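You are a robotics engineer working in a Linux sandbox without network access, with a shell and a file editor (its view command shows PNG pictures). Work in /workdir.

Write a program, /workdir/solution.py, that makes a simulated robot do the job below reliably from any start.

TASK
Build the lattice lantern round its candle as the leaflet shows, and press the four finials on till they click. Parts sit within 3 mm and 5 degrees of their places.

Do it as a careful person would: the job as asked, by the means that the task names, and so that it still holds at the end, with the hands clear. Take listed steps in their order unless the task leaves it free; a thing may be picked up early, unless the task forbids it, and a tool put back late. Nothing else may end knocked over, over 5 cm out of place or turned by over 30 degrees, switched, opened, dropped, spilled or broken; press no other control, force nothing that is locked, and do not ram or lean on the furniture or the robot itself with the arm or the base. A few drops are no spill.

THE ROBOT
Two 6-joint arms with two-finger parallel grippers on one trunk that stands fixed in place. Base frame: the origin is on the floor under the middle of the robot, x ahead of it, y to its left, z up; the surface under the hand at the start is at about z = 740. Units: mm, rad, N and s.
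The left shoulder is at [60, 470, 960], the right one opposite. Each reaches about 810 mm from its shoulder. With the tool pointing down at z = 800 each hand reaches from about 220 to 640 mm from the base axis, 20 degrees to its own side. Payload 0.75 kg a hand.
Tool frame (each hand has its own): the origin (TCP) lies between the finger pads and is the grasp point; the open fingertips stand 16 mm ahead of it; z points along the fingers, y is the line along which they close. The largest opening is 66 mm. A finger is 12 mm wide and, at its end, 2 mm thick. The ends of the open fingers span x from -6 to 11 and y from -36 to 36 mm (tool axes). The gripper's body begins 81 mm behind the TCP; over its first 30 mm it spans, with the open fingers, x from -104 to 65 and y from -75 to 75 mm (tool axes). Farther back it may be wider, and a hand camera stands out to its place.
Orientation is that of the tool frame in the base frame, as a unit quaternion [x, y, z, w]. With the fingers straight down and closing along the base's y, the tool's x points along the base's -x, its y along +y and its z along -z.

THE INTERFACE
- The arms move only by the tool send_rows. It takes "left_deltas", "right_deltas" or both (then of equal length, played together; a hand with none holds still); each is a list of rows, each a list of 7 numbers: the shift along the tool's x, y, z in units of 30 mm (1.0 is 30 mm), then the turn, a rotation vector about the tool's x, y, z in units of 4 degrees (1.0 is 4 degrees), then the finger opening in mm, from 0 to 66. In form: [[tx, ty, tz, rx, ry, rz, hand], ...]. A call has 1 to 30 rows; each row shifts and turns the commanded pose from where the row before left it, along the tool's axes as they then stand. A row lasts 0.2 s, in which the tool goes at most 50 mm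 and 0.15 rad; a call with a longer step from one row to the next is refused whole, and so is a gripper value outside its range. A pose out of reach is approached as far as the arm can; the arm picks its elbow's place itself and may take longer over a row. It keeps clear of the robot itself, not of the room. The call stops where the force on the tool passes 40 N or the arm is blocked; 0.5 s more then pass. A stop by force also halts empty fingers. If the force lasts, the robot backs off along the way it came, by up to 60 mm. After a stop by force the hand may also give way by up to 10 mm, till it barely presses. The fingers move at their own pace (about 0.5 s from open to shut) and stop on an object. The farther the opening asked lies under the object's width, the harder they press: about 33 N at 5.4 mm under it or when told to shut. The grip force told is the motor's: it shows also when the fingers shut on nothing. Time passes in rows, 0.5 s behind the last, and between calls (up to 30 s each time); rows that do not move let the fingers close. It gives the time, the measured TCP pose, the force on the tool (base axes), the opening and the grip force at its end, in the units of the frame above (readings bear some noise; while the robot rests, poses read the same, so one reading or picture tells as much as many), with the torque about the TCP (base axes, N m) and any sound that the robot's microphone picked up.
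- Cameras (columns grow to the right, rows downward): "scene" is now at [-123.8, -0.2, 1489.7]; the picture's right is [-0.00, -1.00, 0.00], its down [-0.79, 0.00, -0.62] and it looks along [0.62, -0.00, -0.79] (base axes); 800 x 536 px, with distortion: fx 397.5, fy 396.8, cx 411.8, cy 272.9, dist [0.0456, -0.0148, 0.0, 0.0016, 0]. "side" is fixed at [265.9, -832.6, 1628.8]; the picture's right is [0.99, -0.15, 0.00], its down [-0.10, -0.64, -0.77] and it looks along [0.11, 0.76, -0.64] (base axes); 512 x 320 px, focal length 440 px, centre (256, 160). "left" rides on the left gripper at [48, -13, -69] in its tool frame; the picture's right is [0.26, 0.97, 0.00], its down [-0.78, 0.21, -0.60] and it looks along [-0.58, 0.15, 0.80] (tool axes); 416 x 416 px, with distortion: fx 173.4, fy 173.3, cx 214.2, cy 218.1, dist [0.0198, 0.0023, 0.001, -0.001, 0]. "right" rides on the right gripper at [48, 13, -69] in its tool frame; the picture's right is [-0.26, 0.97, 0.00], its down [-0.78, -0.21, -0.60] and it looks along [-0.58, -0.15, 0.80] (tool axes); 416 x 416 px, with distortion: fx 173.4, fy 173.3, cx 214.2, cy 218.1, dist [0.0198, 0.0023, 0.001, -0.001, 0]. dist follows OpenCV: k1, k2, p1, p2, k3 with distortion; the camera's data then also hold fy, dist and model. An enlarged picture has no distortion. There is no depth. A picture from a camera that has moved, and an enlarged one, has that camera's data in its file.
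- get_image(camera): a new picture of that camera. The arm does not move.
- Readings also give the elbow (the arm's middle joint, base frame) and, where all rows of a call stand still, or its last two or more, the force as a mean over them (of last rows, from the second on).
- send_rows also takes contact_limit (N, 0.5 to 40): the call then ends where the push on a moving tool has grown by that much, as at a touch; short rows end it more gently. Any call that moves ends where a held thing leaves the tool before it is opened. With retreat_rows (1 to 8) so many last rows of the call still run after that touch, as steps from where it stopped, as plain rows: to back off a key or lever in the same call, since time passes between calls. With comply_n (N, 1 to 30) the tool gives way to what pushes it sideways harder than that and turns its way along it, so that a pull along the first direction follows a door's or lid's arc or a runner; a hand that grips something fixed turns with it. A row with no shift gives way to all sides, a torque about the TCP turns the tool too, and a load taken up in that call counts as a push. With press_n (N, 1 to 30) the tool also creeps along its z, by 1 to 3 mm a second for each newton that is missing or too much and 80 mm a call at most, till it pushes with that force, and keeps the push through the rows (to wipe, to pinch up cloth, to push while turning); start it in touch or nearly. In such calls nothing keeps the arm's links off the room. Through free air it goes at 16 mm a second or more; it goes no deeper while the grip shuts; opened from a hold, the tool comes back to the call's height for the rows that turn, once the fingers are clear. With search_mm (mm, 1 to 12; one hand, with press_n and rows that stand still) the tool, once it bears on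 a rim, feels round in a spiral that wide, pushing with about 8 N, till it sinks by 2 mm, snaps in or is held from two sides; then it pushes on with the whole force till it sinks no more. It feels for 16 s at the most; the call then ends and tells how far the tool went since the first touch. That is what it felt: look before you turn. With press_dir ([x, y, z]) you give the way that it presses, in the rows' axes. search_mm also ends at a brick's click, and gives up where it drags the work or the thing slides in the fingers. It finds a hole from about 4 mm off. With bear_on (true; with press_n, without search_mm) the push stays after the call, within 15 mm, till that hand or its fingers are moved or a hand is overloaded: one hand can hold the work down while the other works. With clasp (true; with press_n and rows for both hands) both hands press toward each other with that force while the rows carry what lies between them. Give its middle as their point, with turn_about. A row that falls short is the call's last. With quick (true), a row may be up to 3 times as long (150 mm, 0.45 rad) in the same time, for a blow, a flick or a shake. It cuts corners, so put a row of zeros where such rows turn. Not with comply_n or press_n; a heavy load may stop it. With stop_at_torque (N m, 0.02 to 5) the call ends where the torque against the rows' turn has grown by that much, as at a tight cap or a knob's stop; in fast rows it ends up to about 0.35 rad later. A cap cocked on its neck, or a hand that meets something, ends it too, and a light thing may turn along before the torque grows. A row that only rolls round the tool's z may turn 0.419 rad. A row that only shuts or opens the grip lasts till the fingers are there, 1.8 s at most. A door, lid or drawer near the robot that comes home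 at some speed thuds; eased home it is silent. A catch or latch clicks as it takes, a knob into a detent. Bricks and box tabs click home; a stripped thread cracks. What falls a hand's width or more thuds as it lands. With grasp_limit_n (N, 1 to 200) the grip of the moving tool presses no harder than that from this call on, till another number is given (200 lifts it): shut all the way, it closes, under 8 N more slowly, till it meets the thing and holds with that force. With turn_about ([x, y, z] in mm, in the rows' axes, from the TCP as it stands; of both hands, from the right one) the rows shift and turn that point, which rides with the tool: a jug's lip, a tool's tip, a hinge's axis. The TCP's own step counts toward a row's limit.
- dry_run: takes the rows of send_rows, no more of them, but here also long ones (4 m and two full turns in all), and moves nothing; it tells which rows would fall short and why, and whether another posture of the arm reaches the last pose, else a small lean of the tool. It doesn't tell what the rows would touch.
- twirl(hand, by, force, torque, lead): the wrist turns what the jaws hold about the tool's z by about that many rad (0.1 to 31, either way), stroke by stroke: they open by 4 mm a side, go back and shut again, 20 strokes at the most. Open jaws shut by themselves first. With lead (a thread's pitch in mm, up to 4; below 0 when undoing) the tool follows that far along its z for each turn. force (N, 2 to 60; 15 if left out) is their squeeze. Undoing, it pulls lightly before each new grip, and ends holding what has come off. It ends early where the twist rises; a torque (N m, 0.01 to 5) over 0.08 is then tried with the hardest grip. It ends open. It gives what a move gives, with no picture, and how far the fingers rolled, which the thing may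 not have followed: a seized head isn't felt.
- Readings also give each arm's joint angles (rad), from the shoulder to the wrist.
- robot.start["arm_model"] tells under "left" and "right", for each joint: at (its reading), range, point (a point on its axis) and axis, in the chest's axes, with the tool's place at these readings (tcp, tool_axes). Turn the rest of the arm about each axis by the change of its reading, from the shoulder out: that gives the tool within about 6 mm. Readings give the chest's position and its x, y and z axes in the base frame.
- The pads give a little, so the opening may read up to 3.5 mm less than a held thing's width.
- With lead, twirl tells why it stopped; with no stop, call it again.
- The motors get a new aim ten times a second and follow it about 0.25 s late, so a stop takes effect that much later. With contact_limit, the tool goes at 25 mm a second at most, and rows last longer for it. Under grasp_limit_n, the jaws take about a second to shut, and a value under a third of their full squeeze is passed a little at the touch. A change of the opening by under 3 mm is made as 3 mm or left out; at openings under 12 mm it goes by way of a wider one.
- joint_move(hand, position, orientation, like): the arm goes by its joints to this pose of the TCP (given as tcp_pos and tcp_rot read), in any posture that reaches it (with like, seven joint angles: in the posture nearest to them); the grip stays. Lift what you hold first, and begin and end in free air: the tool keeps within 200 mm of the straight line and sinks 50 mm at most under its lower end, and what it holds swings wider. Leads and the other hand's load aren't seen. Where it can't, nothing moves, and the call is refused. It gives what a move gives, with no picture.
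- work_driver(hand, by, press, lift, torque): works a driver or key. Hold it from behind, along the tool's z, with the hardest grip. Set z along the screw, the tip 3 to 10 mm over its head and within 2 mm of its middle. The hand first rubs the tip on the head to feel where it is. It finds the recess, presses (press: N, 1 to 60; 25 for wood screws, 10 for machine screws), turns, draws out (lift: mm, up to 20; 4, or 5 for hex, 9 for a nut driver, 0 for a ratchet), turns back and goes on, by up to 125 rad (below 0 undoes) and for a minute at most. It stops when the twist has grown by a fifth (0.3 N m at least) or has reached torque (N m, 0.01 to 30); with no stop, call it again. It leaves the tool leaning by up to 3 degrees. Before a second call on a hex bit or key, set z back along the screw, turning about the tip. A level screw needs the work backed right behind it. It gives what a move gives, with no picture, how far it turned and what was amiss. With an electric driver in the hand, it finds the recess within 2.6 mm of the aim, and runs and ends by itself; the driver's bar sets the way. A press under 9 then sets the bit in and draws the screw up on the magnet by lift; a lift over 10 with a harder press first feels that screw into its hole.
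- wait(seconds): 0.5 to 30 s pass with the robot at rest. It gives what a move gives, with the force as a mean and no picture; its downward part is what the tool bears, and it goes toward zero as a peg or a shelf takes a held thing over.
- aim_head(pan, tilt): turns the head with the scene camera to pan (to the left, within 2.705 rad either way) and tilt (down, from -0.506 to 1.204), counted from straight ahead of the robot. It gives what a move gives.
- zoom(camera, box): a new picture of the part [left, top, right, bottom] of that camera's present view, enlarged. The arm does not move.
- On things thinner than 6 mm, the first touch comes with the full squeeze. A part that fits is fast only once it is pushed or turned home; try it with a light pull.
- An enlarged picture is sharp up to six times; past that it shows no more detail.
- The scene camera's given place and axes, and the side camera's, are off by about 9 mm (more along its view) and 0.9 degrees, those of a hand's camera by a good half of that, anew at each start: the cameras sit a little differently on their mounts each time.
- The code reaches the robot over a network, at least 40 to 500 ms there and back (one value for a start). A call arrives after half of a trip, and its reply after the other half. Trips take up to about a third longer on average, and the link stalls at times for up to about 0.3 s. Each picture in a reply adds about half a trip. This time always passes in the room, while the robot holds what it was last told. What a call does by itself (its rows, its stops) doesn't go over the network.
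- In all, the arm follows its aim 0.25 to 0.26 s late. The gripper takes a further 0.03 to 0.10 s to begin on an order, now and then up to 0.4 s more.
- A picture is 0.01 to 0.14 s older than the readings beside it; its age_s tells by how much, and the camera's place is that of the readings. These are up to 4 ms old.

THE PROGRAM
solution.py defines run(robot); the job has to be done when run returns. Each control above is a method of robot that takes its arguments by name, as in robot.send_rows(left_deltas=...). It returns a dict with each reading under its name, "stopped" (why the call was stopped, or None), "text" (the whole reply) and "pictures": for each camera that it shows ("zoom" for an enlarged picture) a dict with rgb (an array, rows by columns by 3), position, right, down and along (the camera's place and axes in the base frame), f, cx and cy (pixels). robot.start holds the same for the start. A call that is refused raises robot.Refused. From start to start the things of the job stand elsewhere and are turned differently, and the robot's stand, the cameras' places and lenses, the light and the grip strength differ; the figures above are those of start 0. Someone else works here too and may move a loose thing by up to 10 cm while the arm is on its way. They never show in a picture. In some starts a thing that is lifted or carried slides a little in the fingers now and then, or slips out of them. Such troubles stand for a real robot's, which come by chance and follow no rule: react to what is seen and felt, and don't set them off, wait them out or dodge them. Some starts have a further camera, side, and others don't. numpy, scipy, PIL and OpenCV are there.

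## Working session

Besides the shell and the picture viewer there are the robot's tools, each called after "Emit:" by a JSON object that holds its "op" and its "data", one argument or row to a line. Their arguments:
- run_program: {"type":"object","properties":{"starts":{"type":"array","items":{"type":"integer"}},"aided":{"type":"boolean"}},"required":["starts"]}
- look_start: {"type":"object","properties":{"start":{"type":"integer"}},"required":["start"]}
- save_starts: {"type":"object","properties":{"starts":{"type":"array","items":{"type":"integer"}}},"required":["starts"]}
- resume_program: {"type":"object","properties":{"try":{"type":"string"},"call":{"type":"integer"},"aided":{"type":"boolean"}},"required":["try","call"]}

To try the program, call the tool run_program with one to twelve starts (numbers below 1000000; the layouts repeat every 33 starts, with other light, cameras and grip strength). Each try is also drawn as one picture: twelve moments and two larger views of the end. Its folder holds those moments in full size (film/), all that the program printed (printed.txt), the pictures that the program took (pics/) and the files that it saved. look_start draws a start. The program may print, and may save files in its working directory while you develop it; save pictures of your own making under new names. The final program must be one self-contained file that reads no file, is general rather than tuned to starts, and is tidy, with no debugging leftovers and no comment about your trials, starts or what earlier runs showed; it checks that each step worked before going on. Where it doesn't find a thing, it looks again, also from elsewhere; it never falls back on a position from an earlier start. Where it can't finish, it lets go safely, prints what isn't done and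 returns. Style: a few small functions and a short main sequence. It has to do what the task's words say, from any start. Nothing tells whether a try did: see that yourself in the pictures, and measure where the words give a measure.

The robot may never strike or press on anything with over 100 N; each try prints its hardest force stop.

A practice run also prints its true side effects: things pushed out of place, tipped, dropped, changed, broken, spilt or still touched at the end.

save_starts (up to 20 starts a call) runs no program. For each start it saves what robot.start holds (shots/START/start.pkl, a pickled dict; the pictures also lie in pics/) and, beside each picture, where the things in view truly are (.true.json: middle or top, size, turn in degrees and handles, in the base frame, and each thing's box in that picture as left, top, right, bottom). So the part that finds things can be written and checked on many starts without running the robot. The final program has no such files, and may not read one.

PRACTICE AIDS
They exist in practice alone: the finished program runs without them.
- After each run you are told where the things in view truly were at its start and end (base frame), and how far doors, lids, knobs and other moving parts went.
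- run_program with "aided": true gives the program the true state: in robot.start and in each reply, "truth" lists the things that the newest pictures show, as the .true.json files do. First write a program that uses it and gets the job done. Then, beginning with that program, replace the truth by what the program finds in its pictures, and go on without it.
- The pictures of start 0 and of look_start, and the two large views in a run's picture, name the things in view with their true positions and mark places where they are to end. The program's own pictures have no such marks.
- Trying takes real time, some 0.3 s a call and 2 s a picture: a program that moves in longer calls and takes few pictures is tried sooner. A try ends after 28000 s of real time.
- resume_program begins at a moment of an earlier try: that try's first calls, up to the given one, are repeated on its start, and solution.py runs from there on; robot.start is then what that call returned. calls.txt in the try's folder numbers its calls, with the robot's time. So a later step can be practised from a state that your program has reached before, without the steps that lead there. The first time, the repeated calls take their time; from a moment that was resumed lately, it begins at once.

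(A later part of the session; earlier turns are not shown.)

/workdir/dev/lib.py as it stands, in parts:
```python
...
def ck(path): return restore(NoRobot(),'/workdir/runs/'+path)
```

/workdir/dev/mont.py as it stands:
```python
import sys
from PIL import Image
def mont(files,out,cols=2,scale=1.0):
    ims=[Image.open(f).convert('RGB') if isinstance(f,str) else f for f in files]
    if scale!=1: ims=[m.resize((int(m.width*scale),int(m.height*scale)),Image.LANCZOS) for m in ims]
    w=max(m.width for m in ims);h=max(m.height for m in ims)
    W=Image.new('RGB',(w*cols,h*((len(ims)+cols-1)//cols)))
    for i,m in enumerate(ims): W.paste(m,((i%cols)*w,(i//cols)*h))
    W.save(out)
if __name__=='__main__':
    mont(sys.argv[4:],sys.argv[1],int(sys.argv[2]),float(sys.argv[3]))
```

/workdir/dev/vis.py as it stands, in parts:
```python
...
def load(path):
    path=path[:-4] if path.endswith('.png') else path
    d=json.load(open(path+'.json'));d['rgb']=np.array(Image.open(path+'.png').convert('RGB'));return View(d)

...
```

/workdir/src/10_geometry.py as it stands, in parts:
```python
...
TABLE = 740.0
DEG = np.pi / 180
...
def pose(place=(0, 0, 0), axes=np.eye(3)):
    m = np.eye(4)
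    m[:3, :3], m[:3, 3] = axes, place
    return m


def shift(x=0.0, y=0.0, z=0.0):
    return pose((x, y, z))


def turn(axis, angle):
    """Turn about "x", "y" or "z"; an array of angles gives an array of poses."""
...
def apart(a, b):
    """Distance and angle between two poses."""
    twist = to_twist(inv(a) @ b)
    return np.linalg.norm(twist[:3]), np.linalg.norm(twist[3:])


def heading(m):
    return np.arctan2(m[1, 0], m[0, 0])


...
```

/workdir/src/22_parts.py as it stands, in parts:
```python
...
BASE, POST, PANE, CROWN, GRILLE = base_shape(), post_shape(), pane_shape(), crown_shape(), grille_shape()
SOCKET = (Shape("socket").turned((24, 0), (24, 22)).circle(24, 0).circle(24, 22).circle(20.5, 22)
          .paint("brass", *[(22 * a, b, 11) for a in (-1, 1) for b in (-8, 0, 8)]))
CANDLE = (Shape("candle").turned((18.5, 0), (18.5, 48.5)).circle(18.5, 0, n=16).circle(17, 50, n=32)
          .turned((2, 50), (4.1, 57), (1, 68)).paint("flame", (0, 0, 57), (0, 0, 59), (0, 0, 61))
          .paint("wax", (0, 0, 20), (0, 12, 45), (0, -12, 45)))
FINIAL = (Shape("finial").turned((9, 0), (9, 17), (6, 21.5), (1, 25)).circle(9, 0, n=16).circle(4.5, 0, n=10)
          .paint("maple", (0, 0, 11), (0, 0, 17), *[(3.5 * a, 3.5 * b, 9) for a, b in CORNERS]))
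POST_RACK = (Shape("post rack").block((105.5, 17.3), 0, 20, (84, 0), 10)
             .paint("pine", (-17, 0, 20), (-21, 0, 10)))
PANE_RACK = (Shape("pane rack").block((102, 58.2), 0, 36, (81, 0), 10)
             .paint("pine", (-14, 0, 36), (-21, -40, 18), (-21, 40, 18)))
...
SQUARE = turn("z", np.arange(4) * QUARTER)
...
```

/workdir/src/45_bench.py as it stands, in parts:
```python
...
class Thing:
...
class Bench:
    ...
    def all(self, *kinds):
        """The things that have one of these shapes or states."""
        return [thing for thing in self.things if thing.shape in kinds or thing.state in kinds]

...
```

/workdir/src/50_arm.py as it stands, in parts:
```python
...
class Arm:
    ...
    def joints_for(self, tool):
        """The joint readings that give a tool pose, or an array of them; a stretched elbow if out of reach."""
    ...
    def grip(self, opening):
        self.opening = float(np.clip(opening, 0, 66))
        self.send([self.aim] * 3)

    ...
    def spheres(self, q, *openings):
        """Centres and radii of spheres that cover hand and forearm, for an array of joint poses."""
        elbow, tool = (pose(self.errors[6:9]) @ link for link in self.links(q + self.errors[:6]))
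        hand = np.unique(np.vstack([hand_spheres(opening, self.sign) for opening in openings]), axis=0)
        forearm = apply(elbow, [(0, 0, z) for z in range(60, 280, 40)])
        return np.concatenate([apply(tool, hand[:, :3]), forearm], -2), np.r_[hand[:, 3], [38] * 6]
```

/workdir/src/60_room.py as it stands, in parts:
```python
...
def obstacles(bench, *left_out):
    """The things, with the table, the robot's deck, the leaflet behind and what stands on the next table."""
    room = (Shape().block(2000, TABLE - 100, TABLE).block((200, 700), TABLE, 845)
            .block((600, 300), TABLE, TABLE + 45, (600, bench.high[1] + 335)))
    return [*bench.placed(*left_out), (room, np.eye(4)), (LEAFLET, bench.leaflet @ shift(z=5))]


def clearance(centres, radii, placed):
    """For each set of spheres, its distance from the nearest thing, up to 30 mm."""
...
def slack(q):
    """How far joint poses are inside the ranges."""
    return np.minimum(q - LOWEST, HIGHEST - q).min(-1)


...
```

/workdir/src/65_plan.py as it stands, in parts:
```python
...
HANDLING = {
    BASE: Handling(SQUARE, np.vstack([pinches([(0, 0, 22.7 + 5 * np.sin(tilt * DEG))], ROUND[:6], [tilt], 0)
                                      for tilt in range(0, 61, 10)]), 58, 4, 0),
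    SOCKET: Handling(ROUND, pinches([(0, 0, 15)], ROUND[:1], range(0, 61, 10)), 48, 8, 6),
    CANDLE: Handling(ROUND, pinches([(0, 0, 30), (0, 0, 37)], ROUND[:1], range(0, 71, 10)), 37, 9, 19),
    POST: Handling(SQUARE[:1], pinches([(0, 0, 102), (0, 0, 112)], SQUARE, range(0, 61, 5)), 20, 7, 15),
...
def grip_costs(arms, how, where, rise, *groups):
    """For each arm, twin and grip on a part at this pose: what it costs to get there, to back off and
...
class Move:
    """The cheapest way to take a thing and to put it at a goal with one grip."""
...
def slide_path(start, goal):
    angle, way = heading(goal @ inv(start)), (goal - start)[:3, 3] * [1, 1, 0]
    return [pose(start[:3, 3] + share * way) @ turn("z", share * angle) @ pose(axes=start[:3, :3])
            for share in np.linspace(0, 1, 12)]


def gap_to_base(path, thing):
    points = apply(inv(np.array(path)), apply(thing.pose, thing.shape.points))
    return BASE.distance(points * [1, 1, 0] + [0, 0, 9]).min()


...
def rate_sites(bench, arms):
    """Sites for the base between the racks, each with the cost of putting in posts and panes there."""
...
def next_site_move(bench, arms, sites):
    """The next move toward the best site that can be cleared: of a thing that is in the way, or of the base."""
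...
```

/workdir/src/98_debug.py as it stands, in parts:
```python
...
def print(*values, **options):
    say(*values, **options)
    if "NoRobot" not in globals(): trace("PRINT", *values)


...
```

```bash
cd /workdir/dev; cat ck.py resume.py build.sh; sed -n 70,80p ../src/65_plan.py; cat ../src/60_room.py; ls ../runs | tr '\n' ' '
```

```text
import pickle, io, os


class Counted:
    def __init__(s, robot, n=0): s.robot, s.n = robot, n
    def __getattr__(s, name):
        a = getattr(s.robot, name)
        if not callable(a) or name == 'Refused': return a
        def call(**k):
            s.n += 1
            return a(**k)
        return call


def named():
    return {**{s.name: s for s in (BASE, POST, PANE, CROWN, GRILLE, SOCKET, CANDLE, FINIAL, POST_RACK, PANE_RACK)},
            **{k: v for k, v in globals().items() if isinstance(v, type) and k in ('Arm', 'Bench', 'View', 'Thing')}}


def checkpoint(robot, bench, arms):
    ids = {id(v): k for k, v in named().items()}; ids[id(robot)] = 'robot'
    class P(pickle.Pickler):
        def persistent_id(s, o): return ids.get(id(o))
    for arm in arms: arm.reply = {k: v for k, v in arm.reply.items() if k != 'pictures'}
    with open(f'ck{robot.n}.pkl', 'wb') as f: P(f).dump((bench, arms))
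    trace('CHECKPOINT', robot.n, [(t.shape.name[:3]) for t in bench.all('built')])


def restore(robot, path):
    objs = {**named(), 'robot': robot}
    class U(pickle.Unpickler):
        def persistent_load(s, k): return objs[k]
    robot.n = int(os.path.basename(path)[2:-4])
    bench, arms = U(open(path, 'rb')).load()
    arms[0].other, arms[1].other = arms[::-1]; arms[0].load = arms[1].load = None
    for t in bench.things:
        if not hasattr(t, 'clicked'): t.clicked, t.presses = t.state == 'built', 0
    if not hasattr(bench, 'room'):
        bench.room = np.full(GRID.shape[:2], 999.0)
    return bench, arms


def resumed(robot):
    bench, arms = restore(robot, RESUME)
    try:
        for shape in SEATS: assemble(bench, arms, shape)
        print("DONE", [t.clicked for t in bench.all(FINIAL)])
    except Trouble as t:
        print("Stopped", t)
RESUME = None
#!/bin/bash
# build.sh [extra files]: solution.py from the sources
cd /workdir; cat src/[0-9]*.py "$@" > solution.py; python -m py_compile solution.py; wc -l solution.py
class Move:
    """The cheapest way to take a thing and to put it at a goal with one grip."""

    def __init__(self, arms, thing, how, goal, taking, putting):
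        costs = taking.min(1) + putting.min(1)
        a, g = np.unravel_index(costs.argmin(), costs.shape)
        first, last = how.twins[taking[a, :, g].argmin()], how.twins[putting[a, :, g].argmin()]
        self.arm, self.thing, self.how, self.cost = arms[a], thing, how, costs[a, g]
        self.grip, self.goal = first @ how.grips[g], goal @ last @ inv(first)




# ---------------------------------------------------------------- moving about without touching

def obstacles(bench, *left_out):
    """The things, with the table, the robot's deck, the leaflet behind and what stands on the next table."""
    room = (Shape().block(2000, TABLE - 100, TABLE).block((200, 700), TABLE, 845)
            .block((600, 300), TABLE, TABLE + 45, (600, bench.high[1] + 335)))
    return [*bench.placed(*left_out), (room, np.eye(4)), (LEAFLET, bench.leaflet @ shift(z=5))]


def clearance(centres, radii, placed):
    """For each set of spheres, its distance from the nearest thing, up to 30 mm."""
    gaps = np.full(centres.shape[:-1], 30.0)
    for shape, where in placed:
        corners = corners_of([(shape, where)])
        near = ((centres > corners.min(0) - 68) & (centres < corners.max(0) + 68)).all(-1)
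        gaps[near] = np.minimum(gaps[near], shape.distance(apply(inv(where), centres[near]))
                                - np.broadcast_to(radii, gaps.shape)[near])
    return gaps.min(-1)


def slack(q):
    """How far joint poses are inside the ranges."""
    return np.minimum(q - LOWEST, HIGHEST - q).min(-1)


def route(arm, goal, placed):
    """Joint poses from the arm's to the goal that keep it and its load clear, also of the other arm."""
    def gaps_along(path):
        gaps = clearance(*arm.spheres(path, max(arm.width, 1)), placed)
        if arm.load:
            points = np.vstack([arm.load.shape.points[::3], *arm.load.shape.hulls])
            gaps = np.minimum(gaps, clearance(apply(arm.tool(path) @ arm.load.hold, points), 0, placed))
        return gaps

    placed, ends = [*placed, *arm.other.body(), *arm.other.holding()], np.array([arm.q, goal])
    allowed = np.minimum(gaps_along(ends), 20) - 1
    rng = np.random.default_rng(0)
    raises = rng.uniform((-0.15, -0.9, -0.1, 0, -0.4, 0), (0.15, -0.2, 0.6, 0, 0.2, 0), (200, 2, 6))
    raises *= np.maximum(rng.uniform(-0.2, 1, (200, 2, 1)), 0)
    best = (-np.inf, 0, None)
    for raised in sorted(raises, key=lambda option: abs(option).sum()):
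        vias = np.vstack([arm.q, np.clip(ends + raised, np.minimum(LOWEST, ends), np.maximum(HIGHEST, ends)), goal])
        path = np.vstack([np.linspace(a, b, int((abs(b - a) * LEVERS).max() / 10) + 2)[1:]
                          for a, b in zip(vias, vias[1:])])
        gaps, from_ends = gaps_along(path), (abs(path[:, None] - ends) * LEVERS).max(2)
        spare = (gaps - np.minimum((allowed + 0.2 * from_ends).min(1), 19)).min()
        if spare > best[0]:
            best = (spare, gaps.min(), path)
        if spare >= 0:
            break
    if best[0] < 0: trace("   route", best[0], best[1], allowed)
    if best[1] < min(allowed.min() - 2, 4):
        raise Trouble("there is no clear way")
    return best[2]


def travel(arm, tool, placed):
    arm.follow(route(arm, arm.joints_for(tool), placed), 25 if arm.load else 35)


def parked(arm):
    return shift(240, -540 * arm.sign, 1080) @ turn("y", np.pi)


def park(arm, bench):
    """Takes the arm aside; where that fails, it rises a little and tries again."""
    for attempt in range(4):
        with contextlib.suppress(Trouble):
            if attempt:
                arm.line(shift(z=25) @ arm.tool(), 10, free=False)
        with contextlib.suppress(Trouble):
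            if apart(arm.tool(), parked(arm))[0] > 60:
                travel(arm, parked(arm), obstacles(bench))
            return
    raise Trouble(f"the {arm.side} arm cannot get clear")


def clear_the_view(arm):
    """Folds the arm aside before anything is known about the table: up first, then round."""
    goal = arm.joints_for(parked(arm))
    above = np.r_[arm.q[0], goal[1:]]
    arm.follow(np.vstack([np.linspace(arm.q, above, 20), np.linspace(above, goal, 20)]))


# ---------------------------------------------------------------- learning an arm's errors

PRIOR = np.r_[[0.035] * 6, 15, 15, 6, 3, 3, 3, [0.5 * DEG] * 3]


def camera_rates(arm, q):
    back = inv(arm.camera(q))
    return np.array([to_twist(back @ arm.camera(q, arm.errors + step)) for step in np.diag(PRIOR) * 1e-3]).T * 1e3


def lookouts(arm, targets, distances, placed, count=500, tilt=1.0, ahead=-15):
    """Joint poses in which the hand camera sees one of the targets, well clear of everything."""
    rng = np.random.default_rng(1)
    tools = (turn("z", rng.uniform(-np.pi, np.pi, count)) @ turn("y", np.pi - rng.uniform(0, tilt, count))
             @ turn("z", rng.uniform(-np.pi, np.pi, count)))
    aims = tools[:, :3, 2] * rng.uniform(*distances, (count, 1)) + ahead * tools[:, :3, 0]
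    tools[:, :3, 3] = np.array(targets)[rng.integers(len(targets), size=count)] - aims
    q = arm.joints_for(tools)
    q = q[(slack(q) > 0.05) & (abs(q[:, 3]) < 1.5)]
    return q[clearance(*arm.spheres(q, 66), placed) > 29]


def fit_errors(arm, looks, expected):
    """Fits the arm's errors to (joints, camera pose, weight) looks; gives their information and each misfit."""
    for _ in range(3):
        known, pull, misfits = np.eye(15), (expected - arm.errors) / PRIOR, []
        for q, seen, weight in looks:
            rate, miss = camera_rates(arm, q), to_twist(inv(arm.camera(q)) @ seen)
            known += rate.T @ weight @ rate
            pull += rate.T @ weight @ miss
            misfits.append(miss @ weight @ miss)
        arm.errors = arm.errors + PRIOR * np.linalg.solve(known, pull)
    return known, misfits


def calibrate(arm, bench):
    """Looks at the racks and the base from several sides, and fits the arm's errors to what it saw."""
    marks = bench.placed("loose")
    targets = [middle_of([mark]) for mark in marks if mark[0] in (BASE, POST_RACK, PANE_RACK)]
    options = list(lookouts(arm, targets, (180, 230), obstacles(bench), 1200))[:120]
    rates = [camera_rates(arm, q) for q in options]
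    floor, expected = np.diag(spread(0.4, 0.4, 0.4, 0.12, 0.12, 0.12) ** 2), arm.errors
    known, looks = np.eye(15), []
    for _ in range(20):
        gains = [np.linalg.slogdet(known + r.T @ inv(floor) @ r)[1] - abs(q - arm.q).sum() / 2
                 for q, r in zip(options, rates)]
        goal, _ = options.pop(np.argmax(gains)), rates.pop(np.argmax(gains))
        travel(arm, arm.tool(goal), obstacles(bench))
        view, rate = arm.view(), camera_rates(arm, arm.q)
        sigma = np.sqrt(np.diag(rate @ inv(known) @ rate.T + 4 * floor))
        cover = [*arm.body(), *bench.placed("fixed", "racked", "built")]
        move, quality, information = max((match([view], marks, view.pose, sigma * scale, cover) for scale in (1, 2)),
                                         key=lambda fit: fit[1])
        trace("calib", arm.q, quality, to_twist(inv(view.pose) @ move @ view.pose) / spread(1, 1, 1, 1, 1, 1))
        if quality > 0.45:
            looks.append((arm.q, inv(move) @ view.pose, inv(inv(information + np.diag(sigma ** -2)) + floor)))
            known, misfits = fit_errors(arm, looks, expected)
            while len(looks) > 3 and max(misfits) > 40:
                trace("   outlier", np.array(misfits))
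                del looks[np.argmax(misfits)]
                known, misfits = fit_errors(arm, looks, expected)
        if len(looks) == 7:
            trace("errors", arm.errors / PRIOR, np.array(misfits))
            break
    if len(looks) < 4:
        raise Trouble(f"the {arm.side} hand's camera could not be matched to the table")
003_start0 004_start0 005_start0 006_start12 007_start3 008_start3 009_start33 009_start34 009_start35 009_start36 009_start37 009_start38 009_start39 009_start40 009_start41 009_start42 009_start43 009_start44 010_start7 011_start45 012_start45 013_start45 014_start15 015_start15 016_start15 017_start15 018_start15 018_start46 019_start15 020_start15 021_start15 022_start48 022_start66 022_start73 023_start48 023_start66 023_start73 024_start48 024_start66 024_start73 025_start102 025_start105 025_start108 025_start111 025_start114 025_start117 025_start120 025_start123 025_start125 025_start128 025_start131 025_start99 026_start114 027_start114 028_start133 028_start136 028_start139 028_start142 028_start145 028_start148 028_start151 028_start154 028_start157 028_start159 028_start162 028_start163 029_start139 029_start157 029_start162 030_start142 031_start157 032_start165 032_start167 032_start168 032_start170 032_start171 032_start173 032_start174 032_start176 032_start177 032_start179 032_start180 032_start182 033_start183 033_start185 033_start186 033_start188 033_start189 033_start191 033_start193 033_start194 033_start197 033_start198 033_start199 033_start202 034_start224 034_start225 034_start226 034_start227 034_start228 034_start229 034_start230 034_start231 034_start232 034_start233 034_start234 034_start235 035_start225 035_start228 035_start229 036_start236 036_start237 036_start238 036_start239 036_start240 036_start241 036_start242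 036_start243 036_start244 036_start245 036_start246 036_start247 037_start248 037_start249 037_start250 037_start251 037_start252 037_start253 037_start254 037_start255 037_start256 037_start257 037_start258 037_start259 
```

```bash
cd /workdir; cat src/50_arm.py
```

```text
# ---------------------------------------------------------------- an arm

UPPER_ARM, FOREARM, HAND = np.array([59.55, 0, 300]), 300.0, 199.8
LOWEST = np.array([-2.0, -1.7, 0.52, -2.6, 0.15, -2.95])  # the joint ranges in which the arm moves well
HIGHEST = np.array([2.0, 1.19, 2.9, 2.6, 2.1, 2.95])
LEVERS = np.array([550, 550, 400, 250, 300, 100])  # about how far a joint moves a held part, per rad
PLAY = np.array([5, 13, 6.5, 3, 2, 5]) * 1e-3  # about how far friction leaves a joint behind its aim
SCATTER = np.array([1, 2, 4, 2.3, 4, 2.3]) * 1e-3  # how closely a joint comes to rest there
FOREARM_SHAPE = Shape().block(38, -30, FOREARM)
STIFFNESS = np.array([110, 330, 330, 55, 105, 25]) * 1e3  # N mm per rad


def hand_spheres(opening, sign):
    """Spheres (x, y, z, radius) that cover the hand, in its own frame."""
    spheres = []
    for z, side in itertools.product((15, 12, 8, 3, -4, -12, -21, -31, -41, -50), (-1, 1)):
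        radius = min(1 + 0.165 * (16 - z), 8.5)
        half = min(5 + 0.33 * (16 - z), 22) - radius
        spheres += [(1 + x, side * (opening / 2 + 0.085 * (16 - z) + radius), z, radius) for x in (-half, 0, half)]
    spheres += [(x, y, -68, 14) for x in (-9, 9) for y in range(-56, 57, 14)]
    spheres += [(x, y, z, 20) for x in (-8, 8) for y in (-18, 18) for z in (-92, -115)]
    spheres += [(x, y, -104, 21) for x in (-45, -68, -86) for y in (-7, 7)]
    spheres += [(49, 13 * sign, -68, 14), (30, 13 * sign, -68, 8)]
    return np.array(spheres + [(0, 0, z, 34) for z in (-145, -170, -200)])


class Arm:
    """Kinematics with what has been learnt of this arm's errors, and moves that allow for its friction."""

    def __init__(self, robot, side):
        self.robot, self.side, self.sign = robot, side, -1 if side == "left" else 1
        self.shoulder = np.array([60.0, -470.0 * self.sign, 960.0])
        self.errors = np.zeros(15)  # of the joints' zeros, the shoulder's place and the camera's mount
        self.read(robot.start)
        self.lens = View(robot.start["pictures"][side])
        self.mount = inv(self.nominal(self.q)) @ self.lens.pose
        self.opening = min(self.width, 66.0)
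        self.play, self.clicked, self.other, self.load, self.mishaps = PLAY.copy(), False, None, None, []
        self.lose_aim()

    def links(self, q):
        q = np.moveaxis(q * [self.sign, 1, 1, self.sign, 1, self.sign], -1, 0)
        elbow = pose(self.shoulder) @ turn("z", q[0]) @ turn("y", q[1]) @ pose(UPPER_ARM) @ turn("y", q[2])
        wrist = elbow @ shift(z=FOREARM) @ turn("z", q[3]) @ turn("y", q[4]) @ turn("z", q[5])
        return elbow, wrist @ shift(z=HAND)

    def nominal(self, q):
        return self.links(q)[1]

    def tool(self, q=None, errors=None):
        errors = self.errors if errors is None else errors
        return pose(errors[6:9]) @ self.nominal((self.q if q is None else q) + errors[:6])

    def camera(self, q=None, errors=None):
        return self.tool(q, errors) @ self.mount @ from_twist((self.errors if errors is None else errors)[9:])

    def joints_for(self, tool):
        """The joint readings that give a tool pose, or an array of them; a stretched elbow if out of reach."""
        wrist = tool[..., :3, 3] - HAND * tool[..., :3, 2] - self.shoulder - self.errors[6:9]
        x, y, z = np.moveaxis(wrist, -1, 0)
        length, crook = np.linalg.norm(UPPER_ARM), np.arctan2(UPPER_ARM[0], UPPER_ARM[2])
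        bend = np.arccos(np.clip((x * x + y * y + z * z - length ** 2 - FOREARM ** 2) / (2 * length * FOREARM), -1, 1))
        waist = np.arctan2(y, x)
        lift = np.arctan2(np.hypot(x, y), z) - np.arctan2(FOREARM * np.sin(bend), length + FOREARM * np.cos(bend))
        m = turn("y", -lift - bend) @ turn("z", -waist) @ tool
        q = np.stack([waist, lift - crook, bend + crook, np.arctan2(m[..., 1, 2], m[..., 0, 2]),
                      np.arccos(np.clip(m[..., 2, 2], -1, 1)), np.arctan2(m[..., 2, 1], -m[..., 2, 0])], -1)
        return q * [self.sign, 1, 1, self.sign, 1, self.sign] - self.errors[:6]

    def droop(self, q, point=(0, 0, -137), force=8.0, at_elbow=10.0):
        """How far the joints give under downward forces on hand and elbow, by default the arm's own weight."""
        elbow, tool = self.links(q[..., None, :] + 1e-5 * np.eye(7, 6))
        energy = force * apply(tool, [point])[..., 0, 2] + at_elbow * elbow[..., 2, 3]
        return (energy[..., 6:] - energy[..., :6]) / 1e-5 / STIFFNESS

    def locate(self, told, doubt):
        """Corrects the joint readings, which are so doubtful, by a reading of the tool's pose."""
        back, noise = inv(self.nominal(self.q)), np.array([0.1] * 3 + [1e-3] * 3)
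        rates = np.array([to_twist(back @ m) / noise for m in self.nominal(self.q + 1e-5 * np.eye(6))]).T / 1e-5
        self.q = self.q + np.linalg.solve(rates.T @ rates + np.eye(6) / doubt ** 2,
                                          rates.T @ (to_twist(back @ told) / noise))

    def read(self, reply):
        self.q = np.delete(np.array(reply[self.side + "_joint angles"], float), 2)
        self.width, self.reply = reply[self.side + "_grip_width"], reply
        axes = Rotation.from_quat(reply[self.side + "_tcp_rot"]).as_matrix()
        self.locate(pose(reply[self.side + "_tcp_pos"], axes), 6e-4)

    def send(self, aims):
        """One row for each aim."""
        path = np.vstack([self.aim, *aims])
        poses = self.nominal(path - self.droop(path))
        units = np.array([30.0] * 3 + [4 * DEG] * 3)
        rows = [[*map(float, to_twist(step) / units), float(self.opening)] for step in inv(poses[:-1]) @ poses[1:]]
        for first in range(0, len(rows), 30):
            try:
                self.read(self.robot.send_rows(**{self.side + "_deltas": rows[first:first + 30]}))
            except self.robot.Refused as refusal:
                raise Trouble(refusal) from None
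            heard = self.reply["text"].partition("heard:")[2].partition("\n")[0]
            for sound in re.findall("snap|click|pop", heard):
                self.clicked = sound != "pop"  # a finial pops as it comes loose again
            trace("HEARD", heard) if heard else None
            if self.reply["stopped"]:
                self.lose_aim()
                raise Trouble(self.reply["stopped"])
        self.aim = np.array(aims[-1])

    def lose_aim(self):
        self.aim = self.q.copy()
        self.doubt = np.array([np.diag([8e-3, 0.2 * play]) ** 2 for play in PLAY])

    def follow(self, path, speed=30.0, free=True):
        """Runs smoothly from where the arm is through these joint poses, at up to so many mm a row.

        Each joint is led by its play. In free air, what the joints did improves the estimate of it."""
        path = np.vstack([self.q, path])
        steps = np.array([apart(a, b) for a, b in zip(self.nominal(path[:-1]), self.nominal(path[1:]))])
        length = np.r_[0, np.cumsum(np.maximum(steps[:, 0] / speed, steps[:, 1] / min(0.11, speed / 200)) + 1e-9)]
        calls = int(length[-1] / 17) + 1
        rows = int(length[-1] * 1.57 / calls) + 4 if calls == 1 else 30
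        eased = (np.arange(calls)[:, None] + np.sin(np.arange(1, rows + 1) / rows * QUARTER) ** 2).ravel() / calls
        wanted = np.array([np.interp(eased * length[-1], length, q) for q in path.T]).T
        travel = np.ptp(path, axis=0)
        ways = np.sign(np.diff(np.vstack([path[0], wanted]), axis=0)) * np.minimum(travel / SCATTER, 1)
        leads = itertools.accumulate(ways * self.play, lambda a, b: 0.4 * a + 0.6 * b, initial=self.aim - self.q)
        self.send(wanted + list(leads)[1:])
        trace("   FORCE", self.reply[self.side + "_force"]) if free and np.linalg.norm(self.reply[self.side + "_force"]) > 6 else None
        if free and np.linalg.norm(self.reply[self.side + "_force"]) < 12:
            self.learn_play(ways[-1], travel.max())

    def learn_play(self, way, travel):
        """A Kalman filter on each joint's aim and play; a joint that did not move tells little."""
        for j, noise in enumerate(np.where(abs(way) == 1, SCATTER, np.maximum(SCATTER, PLAY))):
            self.doubt[j] += np.diag([0.003 * travel + 4e-4, 0.01 * PLAY[j]]) ** 2
            surprise, effect = self.q[j] - self.aim[j] + way[j] * self.play[j], np.array([1, -way[j]])
            gain = self.doubt[j] @ effect / (effect @ self.doubt[j] @ effect + noise ** 2)
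            self.doubt[j] -= np.outer(gain, effect @ self.doubt[j])
            self.aim[j] += gain[0] * surprise
            self.play[j] = np.clip(self.play[j] + gain[1] * surprise, 0.3 * PLAY[j], 2.5 * PLAY[j])
        self.aim = np.clip(self.aim, self.q - 2 * self.play - 3 * SCATTER, self.q + 2 * self.play + 3 * SCATTER)

    def line(self, tool, speed=15.0, free=True):
        """Moves the tool straight to a pose."""
        start = self.tool()
        twist = to_twist(inv(start) @ tool)
        count = int(np.linalg.norm(twist[:3]) / 5 + np.linalg.norm(twist[3:]) / 0.05) + 1
        path = self.joints_for(np.array([start @ from_twist(twist * (k + 1) / count) for k in range(count)]))
        if path[:, 2].min() < 0.35 or abs(np.diff(np.vstack([self.q, path]), axis=0)).max() > 0.5:
            raise Trouble("a pose is out of reach")
        self.follow(path, speed, free)

    def settle(self, tool, tip=(0, 0, 0), within=(0.8, 0.8, 1.5)):
        """Corrects the pose until a point that rides with the tool is where it should be; false if held back."""
        for attempt in range(6):
            miss = apply(self.tool(), tip) - apply(tool, tip)
            trace("   settle", miss)
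            if (abs(miss) < within).all():
                break
            if attempt and np.linalg.norm(miss) > 7:
                return False
            self.line(tool, 5.0)
        return True

    def press(self, tool, tip, force):
        """Aims each joint so far past a tool pose that a point pushes straight down with this force."""
        q = self.joints_for(tool)
        lead = self.droop(q, tip, force, 0)
        aim = q + lead + self.play * np.tanh(3 * lead / self.play)
        self.send([*np.linspace(self.aim, aim, 6)[1:], aim])

    def grip(self, opening):
        self.opening = float(np.clip(opening, 0, 66))
        self.send([self.aim] * 3)

    def relax(self):
        """Takes the load off the joints, so that the hand neither creeps on nor jumps when it opens."""
        self.send([*np.linspace(self.aim, self.q, 4)[1:], self.q])

    def view(self, points=None, margin=8):
        """The hand camera's picture of these points, or of all that it sees."""
        self.lens.pose, size = self.camera(), np.array(self.lens.image.shape[1::-1])
        pixels = np.clip([[0, 0], size] if points is None else self.lens.project(points), 8, size - 8)
        half = np.clip(np.ptp(pixels, axis=0).max() / 2 + margin, size[0] / 12, size[0] / 2)
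        middle = np.clip((pixels.min(0) + pixels.max(0)) / 2, half, size - half)
        box = [int(v) for v in (*(middle - half), *(middle + half))]
        view = View(self.robot.zoom(camera=self.side, box=box)["pictures"]["zoom"])
        trace("   creep", to_twist(inv(self.nominal(self.q) @ self.mount) @ view.pose) / spread(1, 1, 1, 1, 1, 1))
        self.locate(view.pose @ inv(self.mount), 0.02)  # the joints creep while the arm rests
        view.pose = self.camera()
        return view

    def body(self):
        """The shapes and poses of hand and forearm."""
        elbow = pose(self.errors[6:9]) @ self.links(self.q + self.errors[:6])[0]
        return [(hand_shape(self.width), self.tool()), (FOREARM_SHAPE, elbow)]

    def holding(self):
        return [(self.load.shape, self.tool() @ self.load.hold)] if self.load else []

    def spheres(self, q, *openings):
        """Centres and radii of spheres that cover hand and forearm, for an array of joint poses."""
        elbow, tool = (pose(self.errors[6:9]) @ link for link in self.links(q + self.errors[:6]))
        hand = np.unique(np.vstack([hand_spheres(opening, self.sign) for opening in openings]), axis=0)
        forearm = apply(elbow, [(0, 0, z) for z in range(60, 280, 40)])
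        return np.concatenate([apply(tool, hand[:, :3]), forearm], -2), np.r_[hand[:, 3], [38] * 6]
```

```bash
cd /workdir/dev; cat > y1.py <<'E'
from lib import *
import lib,re
from multiprocessing import Pool
lib.trace=lambda *a:None
def cks(d): return sorted(glob.glob(d+'/ck*.pkl'),key=lambda f:int(re.findall(r'ck(\d+)',f)[0]))
def along(b,m):
    path=np.array(slide_path(b.base.pose,m.goal));q=m.arm.joints_for(shift(z=3)@path@m.grip)
    sp=m.arm.spheres(q,58)
    return clearance(*sp,obstacles(b,b.base)),slack(q)
def one(d):
    cv2.setNumThreads(1)
    fs=cks(d)
    if len(fs)<2: return ''
    out=[];prev=ck(fs[0][8:])
    sites=list(rate_sites(*prev))
    for f in fs[1:12]:
        cur=ck(f[8:])
        b,arms=prev
        if len(b.all('built'))>1: break
        if apart(b.base.pose,cur[0].base.pose)[0]>15:
            try:
                m=next_site_move(b,arms,sites)
                if m.thing is b.base:
                    g,s=along(b,m)
                    out.append(f'{d[8:]} L{int(d.split("start")[1])%33} {m.arm.side} tilt {np.arccos(-m.grip[2,2])/DEG:.0f} cost {m.cost:.2f} gaps {g.round()} slack {s.min():.2f} ->{m.goal[:2,3].round()} got {apart(m.goal,cur[0].base.pose)[0]:.0f}')
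            except Trouble as t: out.append(f'{d} {t}')
        prev=cur
    return '\n'.join(out)
if __name__=='__main__':
    with Pool(2) as p:
        for o in p.imap(one,sorted(glob.glob('../runs/03[2356]_*'))): print(o,flush=True)
E
time python y1.py; cd ..; grep -h "Handling the base" runs/0[23]*/printed.txt | cut -c1-110 | sed 's/row [0-9]*/row/' | sort | uniq -c; grep -c "Handling the base" runs/03*/printed.txt | grep -v ":0"
```

```text
Still running in the background as job /tmp/bash_jobs.1000/af29db15db05 (pid 7912).
```

```bash
cat /tmp/bash_jobs.1000/af29db15db05/stdout; top -bn1 | head -12
```

```text
top - 09:48:13 up 34 min,  0 users,  load average: 3.22, 2.89, 1.65
Tasks: 85 total, 3 running, 82 sleep, 0 d-sleep, 0 stopped, 0 zombie
%Cpu(s):100.0 us,  0.0 sy,  0.0 ni,  0.0 id,  0.0 wa,  0.0 hi,  0.0 si,  0.0 st 
MiB Mem :   3984.7 total,   2924.7 free,    736.2 used,    577.0 buff/cache     
MiB Swap:      0.0 total,      0.0 free,      0.0 used.   3248.5 avail Mem 

  PID USER      PR  NI    VIRT    RES    SHR S  %CPU  %MEM     TIME+ COMMAND
 7919 agent     20   0  625916 217408  17500 R 109.1   5.3   9:45.69 python3.13
 7918 agent     20   0  617996 209012  17500 R  89.3   5.1   9:34.68 python3.13
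    1 root      10 -10   62936  12932  10132 S   0.0   0.3   0:39.39 process_a+
    2 root      20   0       0      0      0 S   0.0   0.0   0:00.00 kthreadd
    3 root      20   0       0      0      0 S   0.0   0.0   0:00.00 pool_work+
```

```bash
kill -- -$(cat /tmp/bash_jobs.1000/af29db15db05/pid); cd /workdir/dev; for d in ../runs/03[2356]_*; do echo -n "$(basename $d):$(ls $d/ck*.pkl 2>/dev/null | wc -l) "; done; echo; cat > y1.py <<'E'
from lib import *
import lib,re
lib.trace=lambda *a:None
def cks(d): return sorted(glob.glob(d+'/ck*.pkl'),key=lambda f:int(re.findall(r'ck(\d+)',f)[0]))
def along(b,m):
    path=np.array(slide_path(b.base.pose,m.goal));q=m.arm.joints_for(shift(z=3)@path@m.grip)
    sp=m.arm.spheres(q,58)
    return clearance(*sp,obstacles(b,b.base)),slack(q)
def show(b,arms,path,pick):
    how=HANDLING[BASE];placed=obstacles(b,b.base)
    costs=sum(grip_costs(arms,how,path[k],5,placed).sum(0) for k in pick)
    m=Move(arms,b.base,how,path[-1],costs,costs);g,s=along(b,m)
    return f'{m.arm.side[0]} t{np.arccos(-m.grip[2,2])/DEG:.0f} c{m.cost:.1f} gap {g.min():.0f}@{g.argmin()} sl {s.min():.2f}'
def slides(d):
    fs=cks(d);prev=None
    for f in fs[:12]:
        cur=ck(f[8:])
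        if prev and apart(prev[0].base.pose,cur[0].base.pose)[0]>60 and len(prev[0].all('built'))==1:
            yield prev[0],prev[1],slide_path(prev[0].base.pose,cur[0].base.pose)
        prev=cur
if __name__=='__main__':
    for d in sorted(glob.glob('../runs/03[2356]_*')):
        for b,arms,path in slides(d):
            print(d[8:],f'L{int(d.split("start")[1])%33}',show(b,arms,path,(0,-1)),' | ',show(b,arms,path,(0,2,4,6,8,-1)),flush=True)
E
export OMP_NUM_THREADS=1 OPENBLAS_NUM_THREADS=1; time timeout 300 python y1.py; cd ..; grep -h "Handling the base" runs/0[23]*/printed.txt | cut -c1-90 | sed 's/row [0-9]*/row/' | sort | uniq -c; grep -c "Handling the base" runs/03*/printed.txt | grep -v ":0"
```

```text
032_start165:10 032_start167:22 032_start168:25 032_start170:22 032_start171:27 032_start173:21 032_start174:29 032_start176:22 032_start177:23 032_start179:20 032_start180:24 032_start182:25 033_start183:21 033_start185:22 033_start186:25 033_start188:22 033_start189:22 033_start191:27 033_start193:23 033_start194:0 033_start197:24 033_start198:22 033_start199:21 033_start202:24 035_start225:24 035_start228:29 035_start229:0 036_start236:26 036_start237:28 036_start238:26 036_start239:23 036_start240:31 036_start241:26 036_start242:26 036_start243:24 036_start244:26 036_start245:25 036_start246:24 036_start247:26 
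035_start225 L27 r t20 c1.4 gap 23@7 sl 0.24  |  r t20 c2.6 gap 23@7 sl 0.24
035_start228 L30 l t30 c1.9 gap 25@4 sl 0.24  |  l t30 c4.9 gap 25@4 sl 0.24
035_start228 L30 r t20 c0.3 gap 25@11 sl 0.43  |  r t20 c0.9 gap 25@11 sl 0.43
036_start236 L5 l t20 c0.3 gap 25@4 sl 0.42  |  l t10 c0.9 gap 25@2 sl 0.32
036_start237 L6 r t20 c1.3 gap 25@6 sl 0.28  |  r t20 c2.3 gap 25@6 sl 0.28
036_start238 L7 l t10 c0.1 gap 25@1 sl 0.43  |  l t10 c0.4 gap 25@1 sl 0.43
036_start239 L8 l t30 c1.1 gap 25@3 sl 0.32  |  l t30 c3.1 gap 25@2 sl 0.32
036_start240 L9 r t30 c1.8 gap 20@5 sl 0.27  |  r t20 c3.6 gap 18@7 sl 0.19
036_start241 L10 r t50 c4.0 gap 25@8 sl 0.16  |  r t40 c8.9 gap 25@5 sl 0.12
036_start242 L11 l t40 c2.9 gap 24@0 sl 0.23  |  l t30 c5.9 gap 25@11 sl 0.16
036_start243 L12 l t20 c0.4 gap 25@5 sl 0.38  |  l t20 c1.1 gap 25@5 sl 0.38
036_start244 L13 r t30 c1.5 gap 25@3 sl 0.28  |  r t20 c3.4 gap 25@0 sl 0.19
036_start245 L14 r t20 c0.8 gap 25@2 sl 0.32  |  r t20 c1.5 gap 25@2 sl 0.32
036_start246 L15 l t40 c3.0 gap 14@0 sl 0.20  |  r t30 c7.9 gap 16@7 sl 0.12
036_start247 L16 r t20 c2.5 gap 25@7 sl 0.21  |  r t20 c4.0 gap 25@6 sl 0.21
      9 Handling the base: stopped in row (left hand): the held thing left the tool; the comman
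      1 Handling the base: stopped in row (left hand): the held thing left the tool; the command
      1 Handling the base: stopped in row (right hand): the arm was blocked (hand on something 
      1 Handling the base: stopped in row (right hand): the force on the tool passed its limit 
      2 Handling the base: stopped in row (right hand): the held thing left the tool; the comma
      4 Handling the base: stopped in row (right hand): the held thing left the tool; the comman
      2 Handling the base: the base is not where it was.
      3 Handling the base: the fingers did not close on the base.
runs/032_start168/printed.txt:1
runs/032_start170/printed.txt:1
runs/032_start171/printed.txt:1
runs/032_start182/printed.txt:1
runs/033_start183/printed.txt:2
runs/034_start228/printed.txt:1
runs/034_start231/printed.txt:1
runs/034_start234/printed.txt:1
runs/035_start228/printed.txt:1
runs/036_start237/printed.txt:1
runs/036_start247/printed.txt:1
runs/037_start248/printed.txt:1
runs/037_start249/printed.txt:2
runs/037_start254/printed.txt:2
real	0m15.912s
user	0m11.509s
sys	0m2.422s
```

```bash
cd /workdir/dev; cat > y2.py <<'E'
from y1 import *
b,arms=ck(cks('../runs/036_start240')[0][8:])
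sh={s.name:s for s in (BASE, POST, PANE, CROWN, GRILLE, SOCKET, CANDLE, FINIAL, POST_RACK, PANE_RACK)}
old=b.all(POST_RACK)[0].pose
b.things=[Thing(sh[n],p,s) for n,p,s in pickle.load(open('z8.pkl','rb')) if s!='loose'];b.base=b.all(BASE)[0]
b.leaflet=pose((b.all(POST_RACK)[0].pose-old)[:3,3]*[1,1,0])@b.leaflet
print(b.base.pose[:3,3],heading(b.base.pose)/DEG,b.leaflet[:3,3])
p0=b.base.pose
for d in ((0,0),(15,-8),(25,-10),(30,-12)):
  b.base.pose=shift(*d)@p0
  for yaw in (-91,):
    site=shift(333,-38,TABLE)@turn('z',yaw*DEG)
    path=slide_path(b.base.pose,min(site@SQUARE,key=lambda t:apart(b.base.pose,t)[1]))
    for A in (arms,arms[1:]):
        print(d,[round(gap_to_base(path,r)) for r in b.all(PANE_RACK)],show(b,A,path,(0,-1)),' | ',show(b,A,path,(0,2,4,6,8,-1)))
E
export OMP_NUM_THREADS=1 OPENBLAS_NUM_THREADS=1; timeout 300 python y2.py; sed -n 185,262p ../runs/037_start254/calls.txt | awk '{printf "%s:%s:%s ",$1,$2,substr($4,1,4)}'; cd ..; for r in 036_start237 036_start247 035_start228 033_start183 032_start168; do echo == $r; grep -B7 "Handling the base" runs/$r/printed.txt | cut -c1-170; done
```

```text
[550.93  -6.97 739.99] 3.0078411170018113 [660.97  83.61 739.13]
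(0, 0) [1] r t40 c3.7 gap 8@6 sl 0.14  |  r t30 c7.4 gap 20@6 sl 0.07
(0, 0) [1] r t40 c3.7 gap 8@6 sl 0.14  |  r t30 c7.4 gap 20@6 sl 0.07
(15, -8) [1] r t30 c4.6 gap 8@7 sl 0.10  |  r t30 c8.2 gap 16@6 sl 0.04
(15, -8) [1] r t30 c4.6 gap 8@7 sl 0.10  |  r t30 c8.2 gap 16@6 sl 0.04
(25, -10) [1] r t30 c5.3 gap 7@7 sl 0.06  |  l t50 c18.0 gap 5@11 sl 0.08
(25, -10) [1] r t30 c5.3 gap 7@7 sl 0.06  |  r t0 cinf gap -10@1 sl -0.33
(30, -12) [1] r t40 c4.4 gap 2@7 sl 0.13  |  l t50 c18.8 gap 5@11 sl 0.06
(30, -12) [1] r t40 c4.4 gap 2@7 sl 0.13  |  r t0 cinf gap -13@1 sl -0.33
185:568.7:send 186:575.8:send 187:582.5:send 188:582.8:zoom 189:584.6:send 190:587.3:send 191:589.9:send 192:591.4:send 193:593.0:send 194:594.5:send 195:596.1:send 196:597.6:send 197:599.2:send 198:600.8:send 199:605.0:send 200:606.6:send 201:608.0:send 202:610.3:send 203:617.3:send 204:624.0:send 205:624.3:zoom 206:624.6:zoom 207:628.4:zoom 208:629.4:zoom 209:630.5:zoom 210:631.3:zoom 211:631.8:zoom 212:632.3:zoom 213:633.0:zoom 214:633.7:zoom 215:634.2:zoom 216:634.6:zoom 217:635.0:zoom 218:636.0:zoom 219:636.6:zoom 220:637.2:zoom 221:637.7:zoom 222:639.8:send 223:646.8:send 224:653.6:send 225:653.9:zoom 226:655.6:send 227:658.2:send 228:660.8:send 229:662.4:send 230:669.1:send 231:675.9:send 232:677.7:send 233:679.3:send 234:680.9:send 235:683.7:send 236:690.6:send 237:697.4:send 238:697.6:zoom 239:698.0:zoom 240:699.6:zoom 241:700.2:zoom 242:700.8:zoom 243:701.3:zoom 244:702.0:zoom 245:702.4:zoom 246:702.8:zoom 247:703.3:zoom 248:704.2:zoom 249:704.8:zoom 250:705.3:zoom 251:705.9:zoom 252:707.9:send 253:714.6:send 254:721.4:send 255:721.7:zoom 256:723.6:send 257:726.4:send 258:729.0:send 259:730.6:send 260:734.2:send 261:742.1:send 262:748.9:send == 036_start237
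Handling the base: stopped in row 17 (right hand): the held thing left the tool; the commanded pose is now the measured one.
== 036_start247
Handling the base: stopped in row 7 (right hand): the held thing left the tool; the commanded pose is now the measured one.
== 035_start228
Handling the base: stopped in row 17 (left hand): the held thing left the tool; the commanded pose is now the measured one.
== 033_start183
Handling the base: stopped in row 19 (left hand): the held thing left the tool; the commanded pose is now the measured one.
Handling the base: stopped in row 6 (right hand): the held thing left the tool; the commanded pose is now the measured one.
== 032_start168
Handling the base: the fingers did not close on the base.
```

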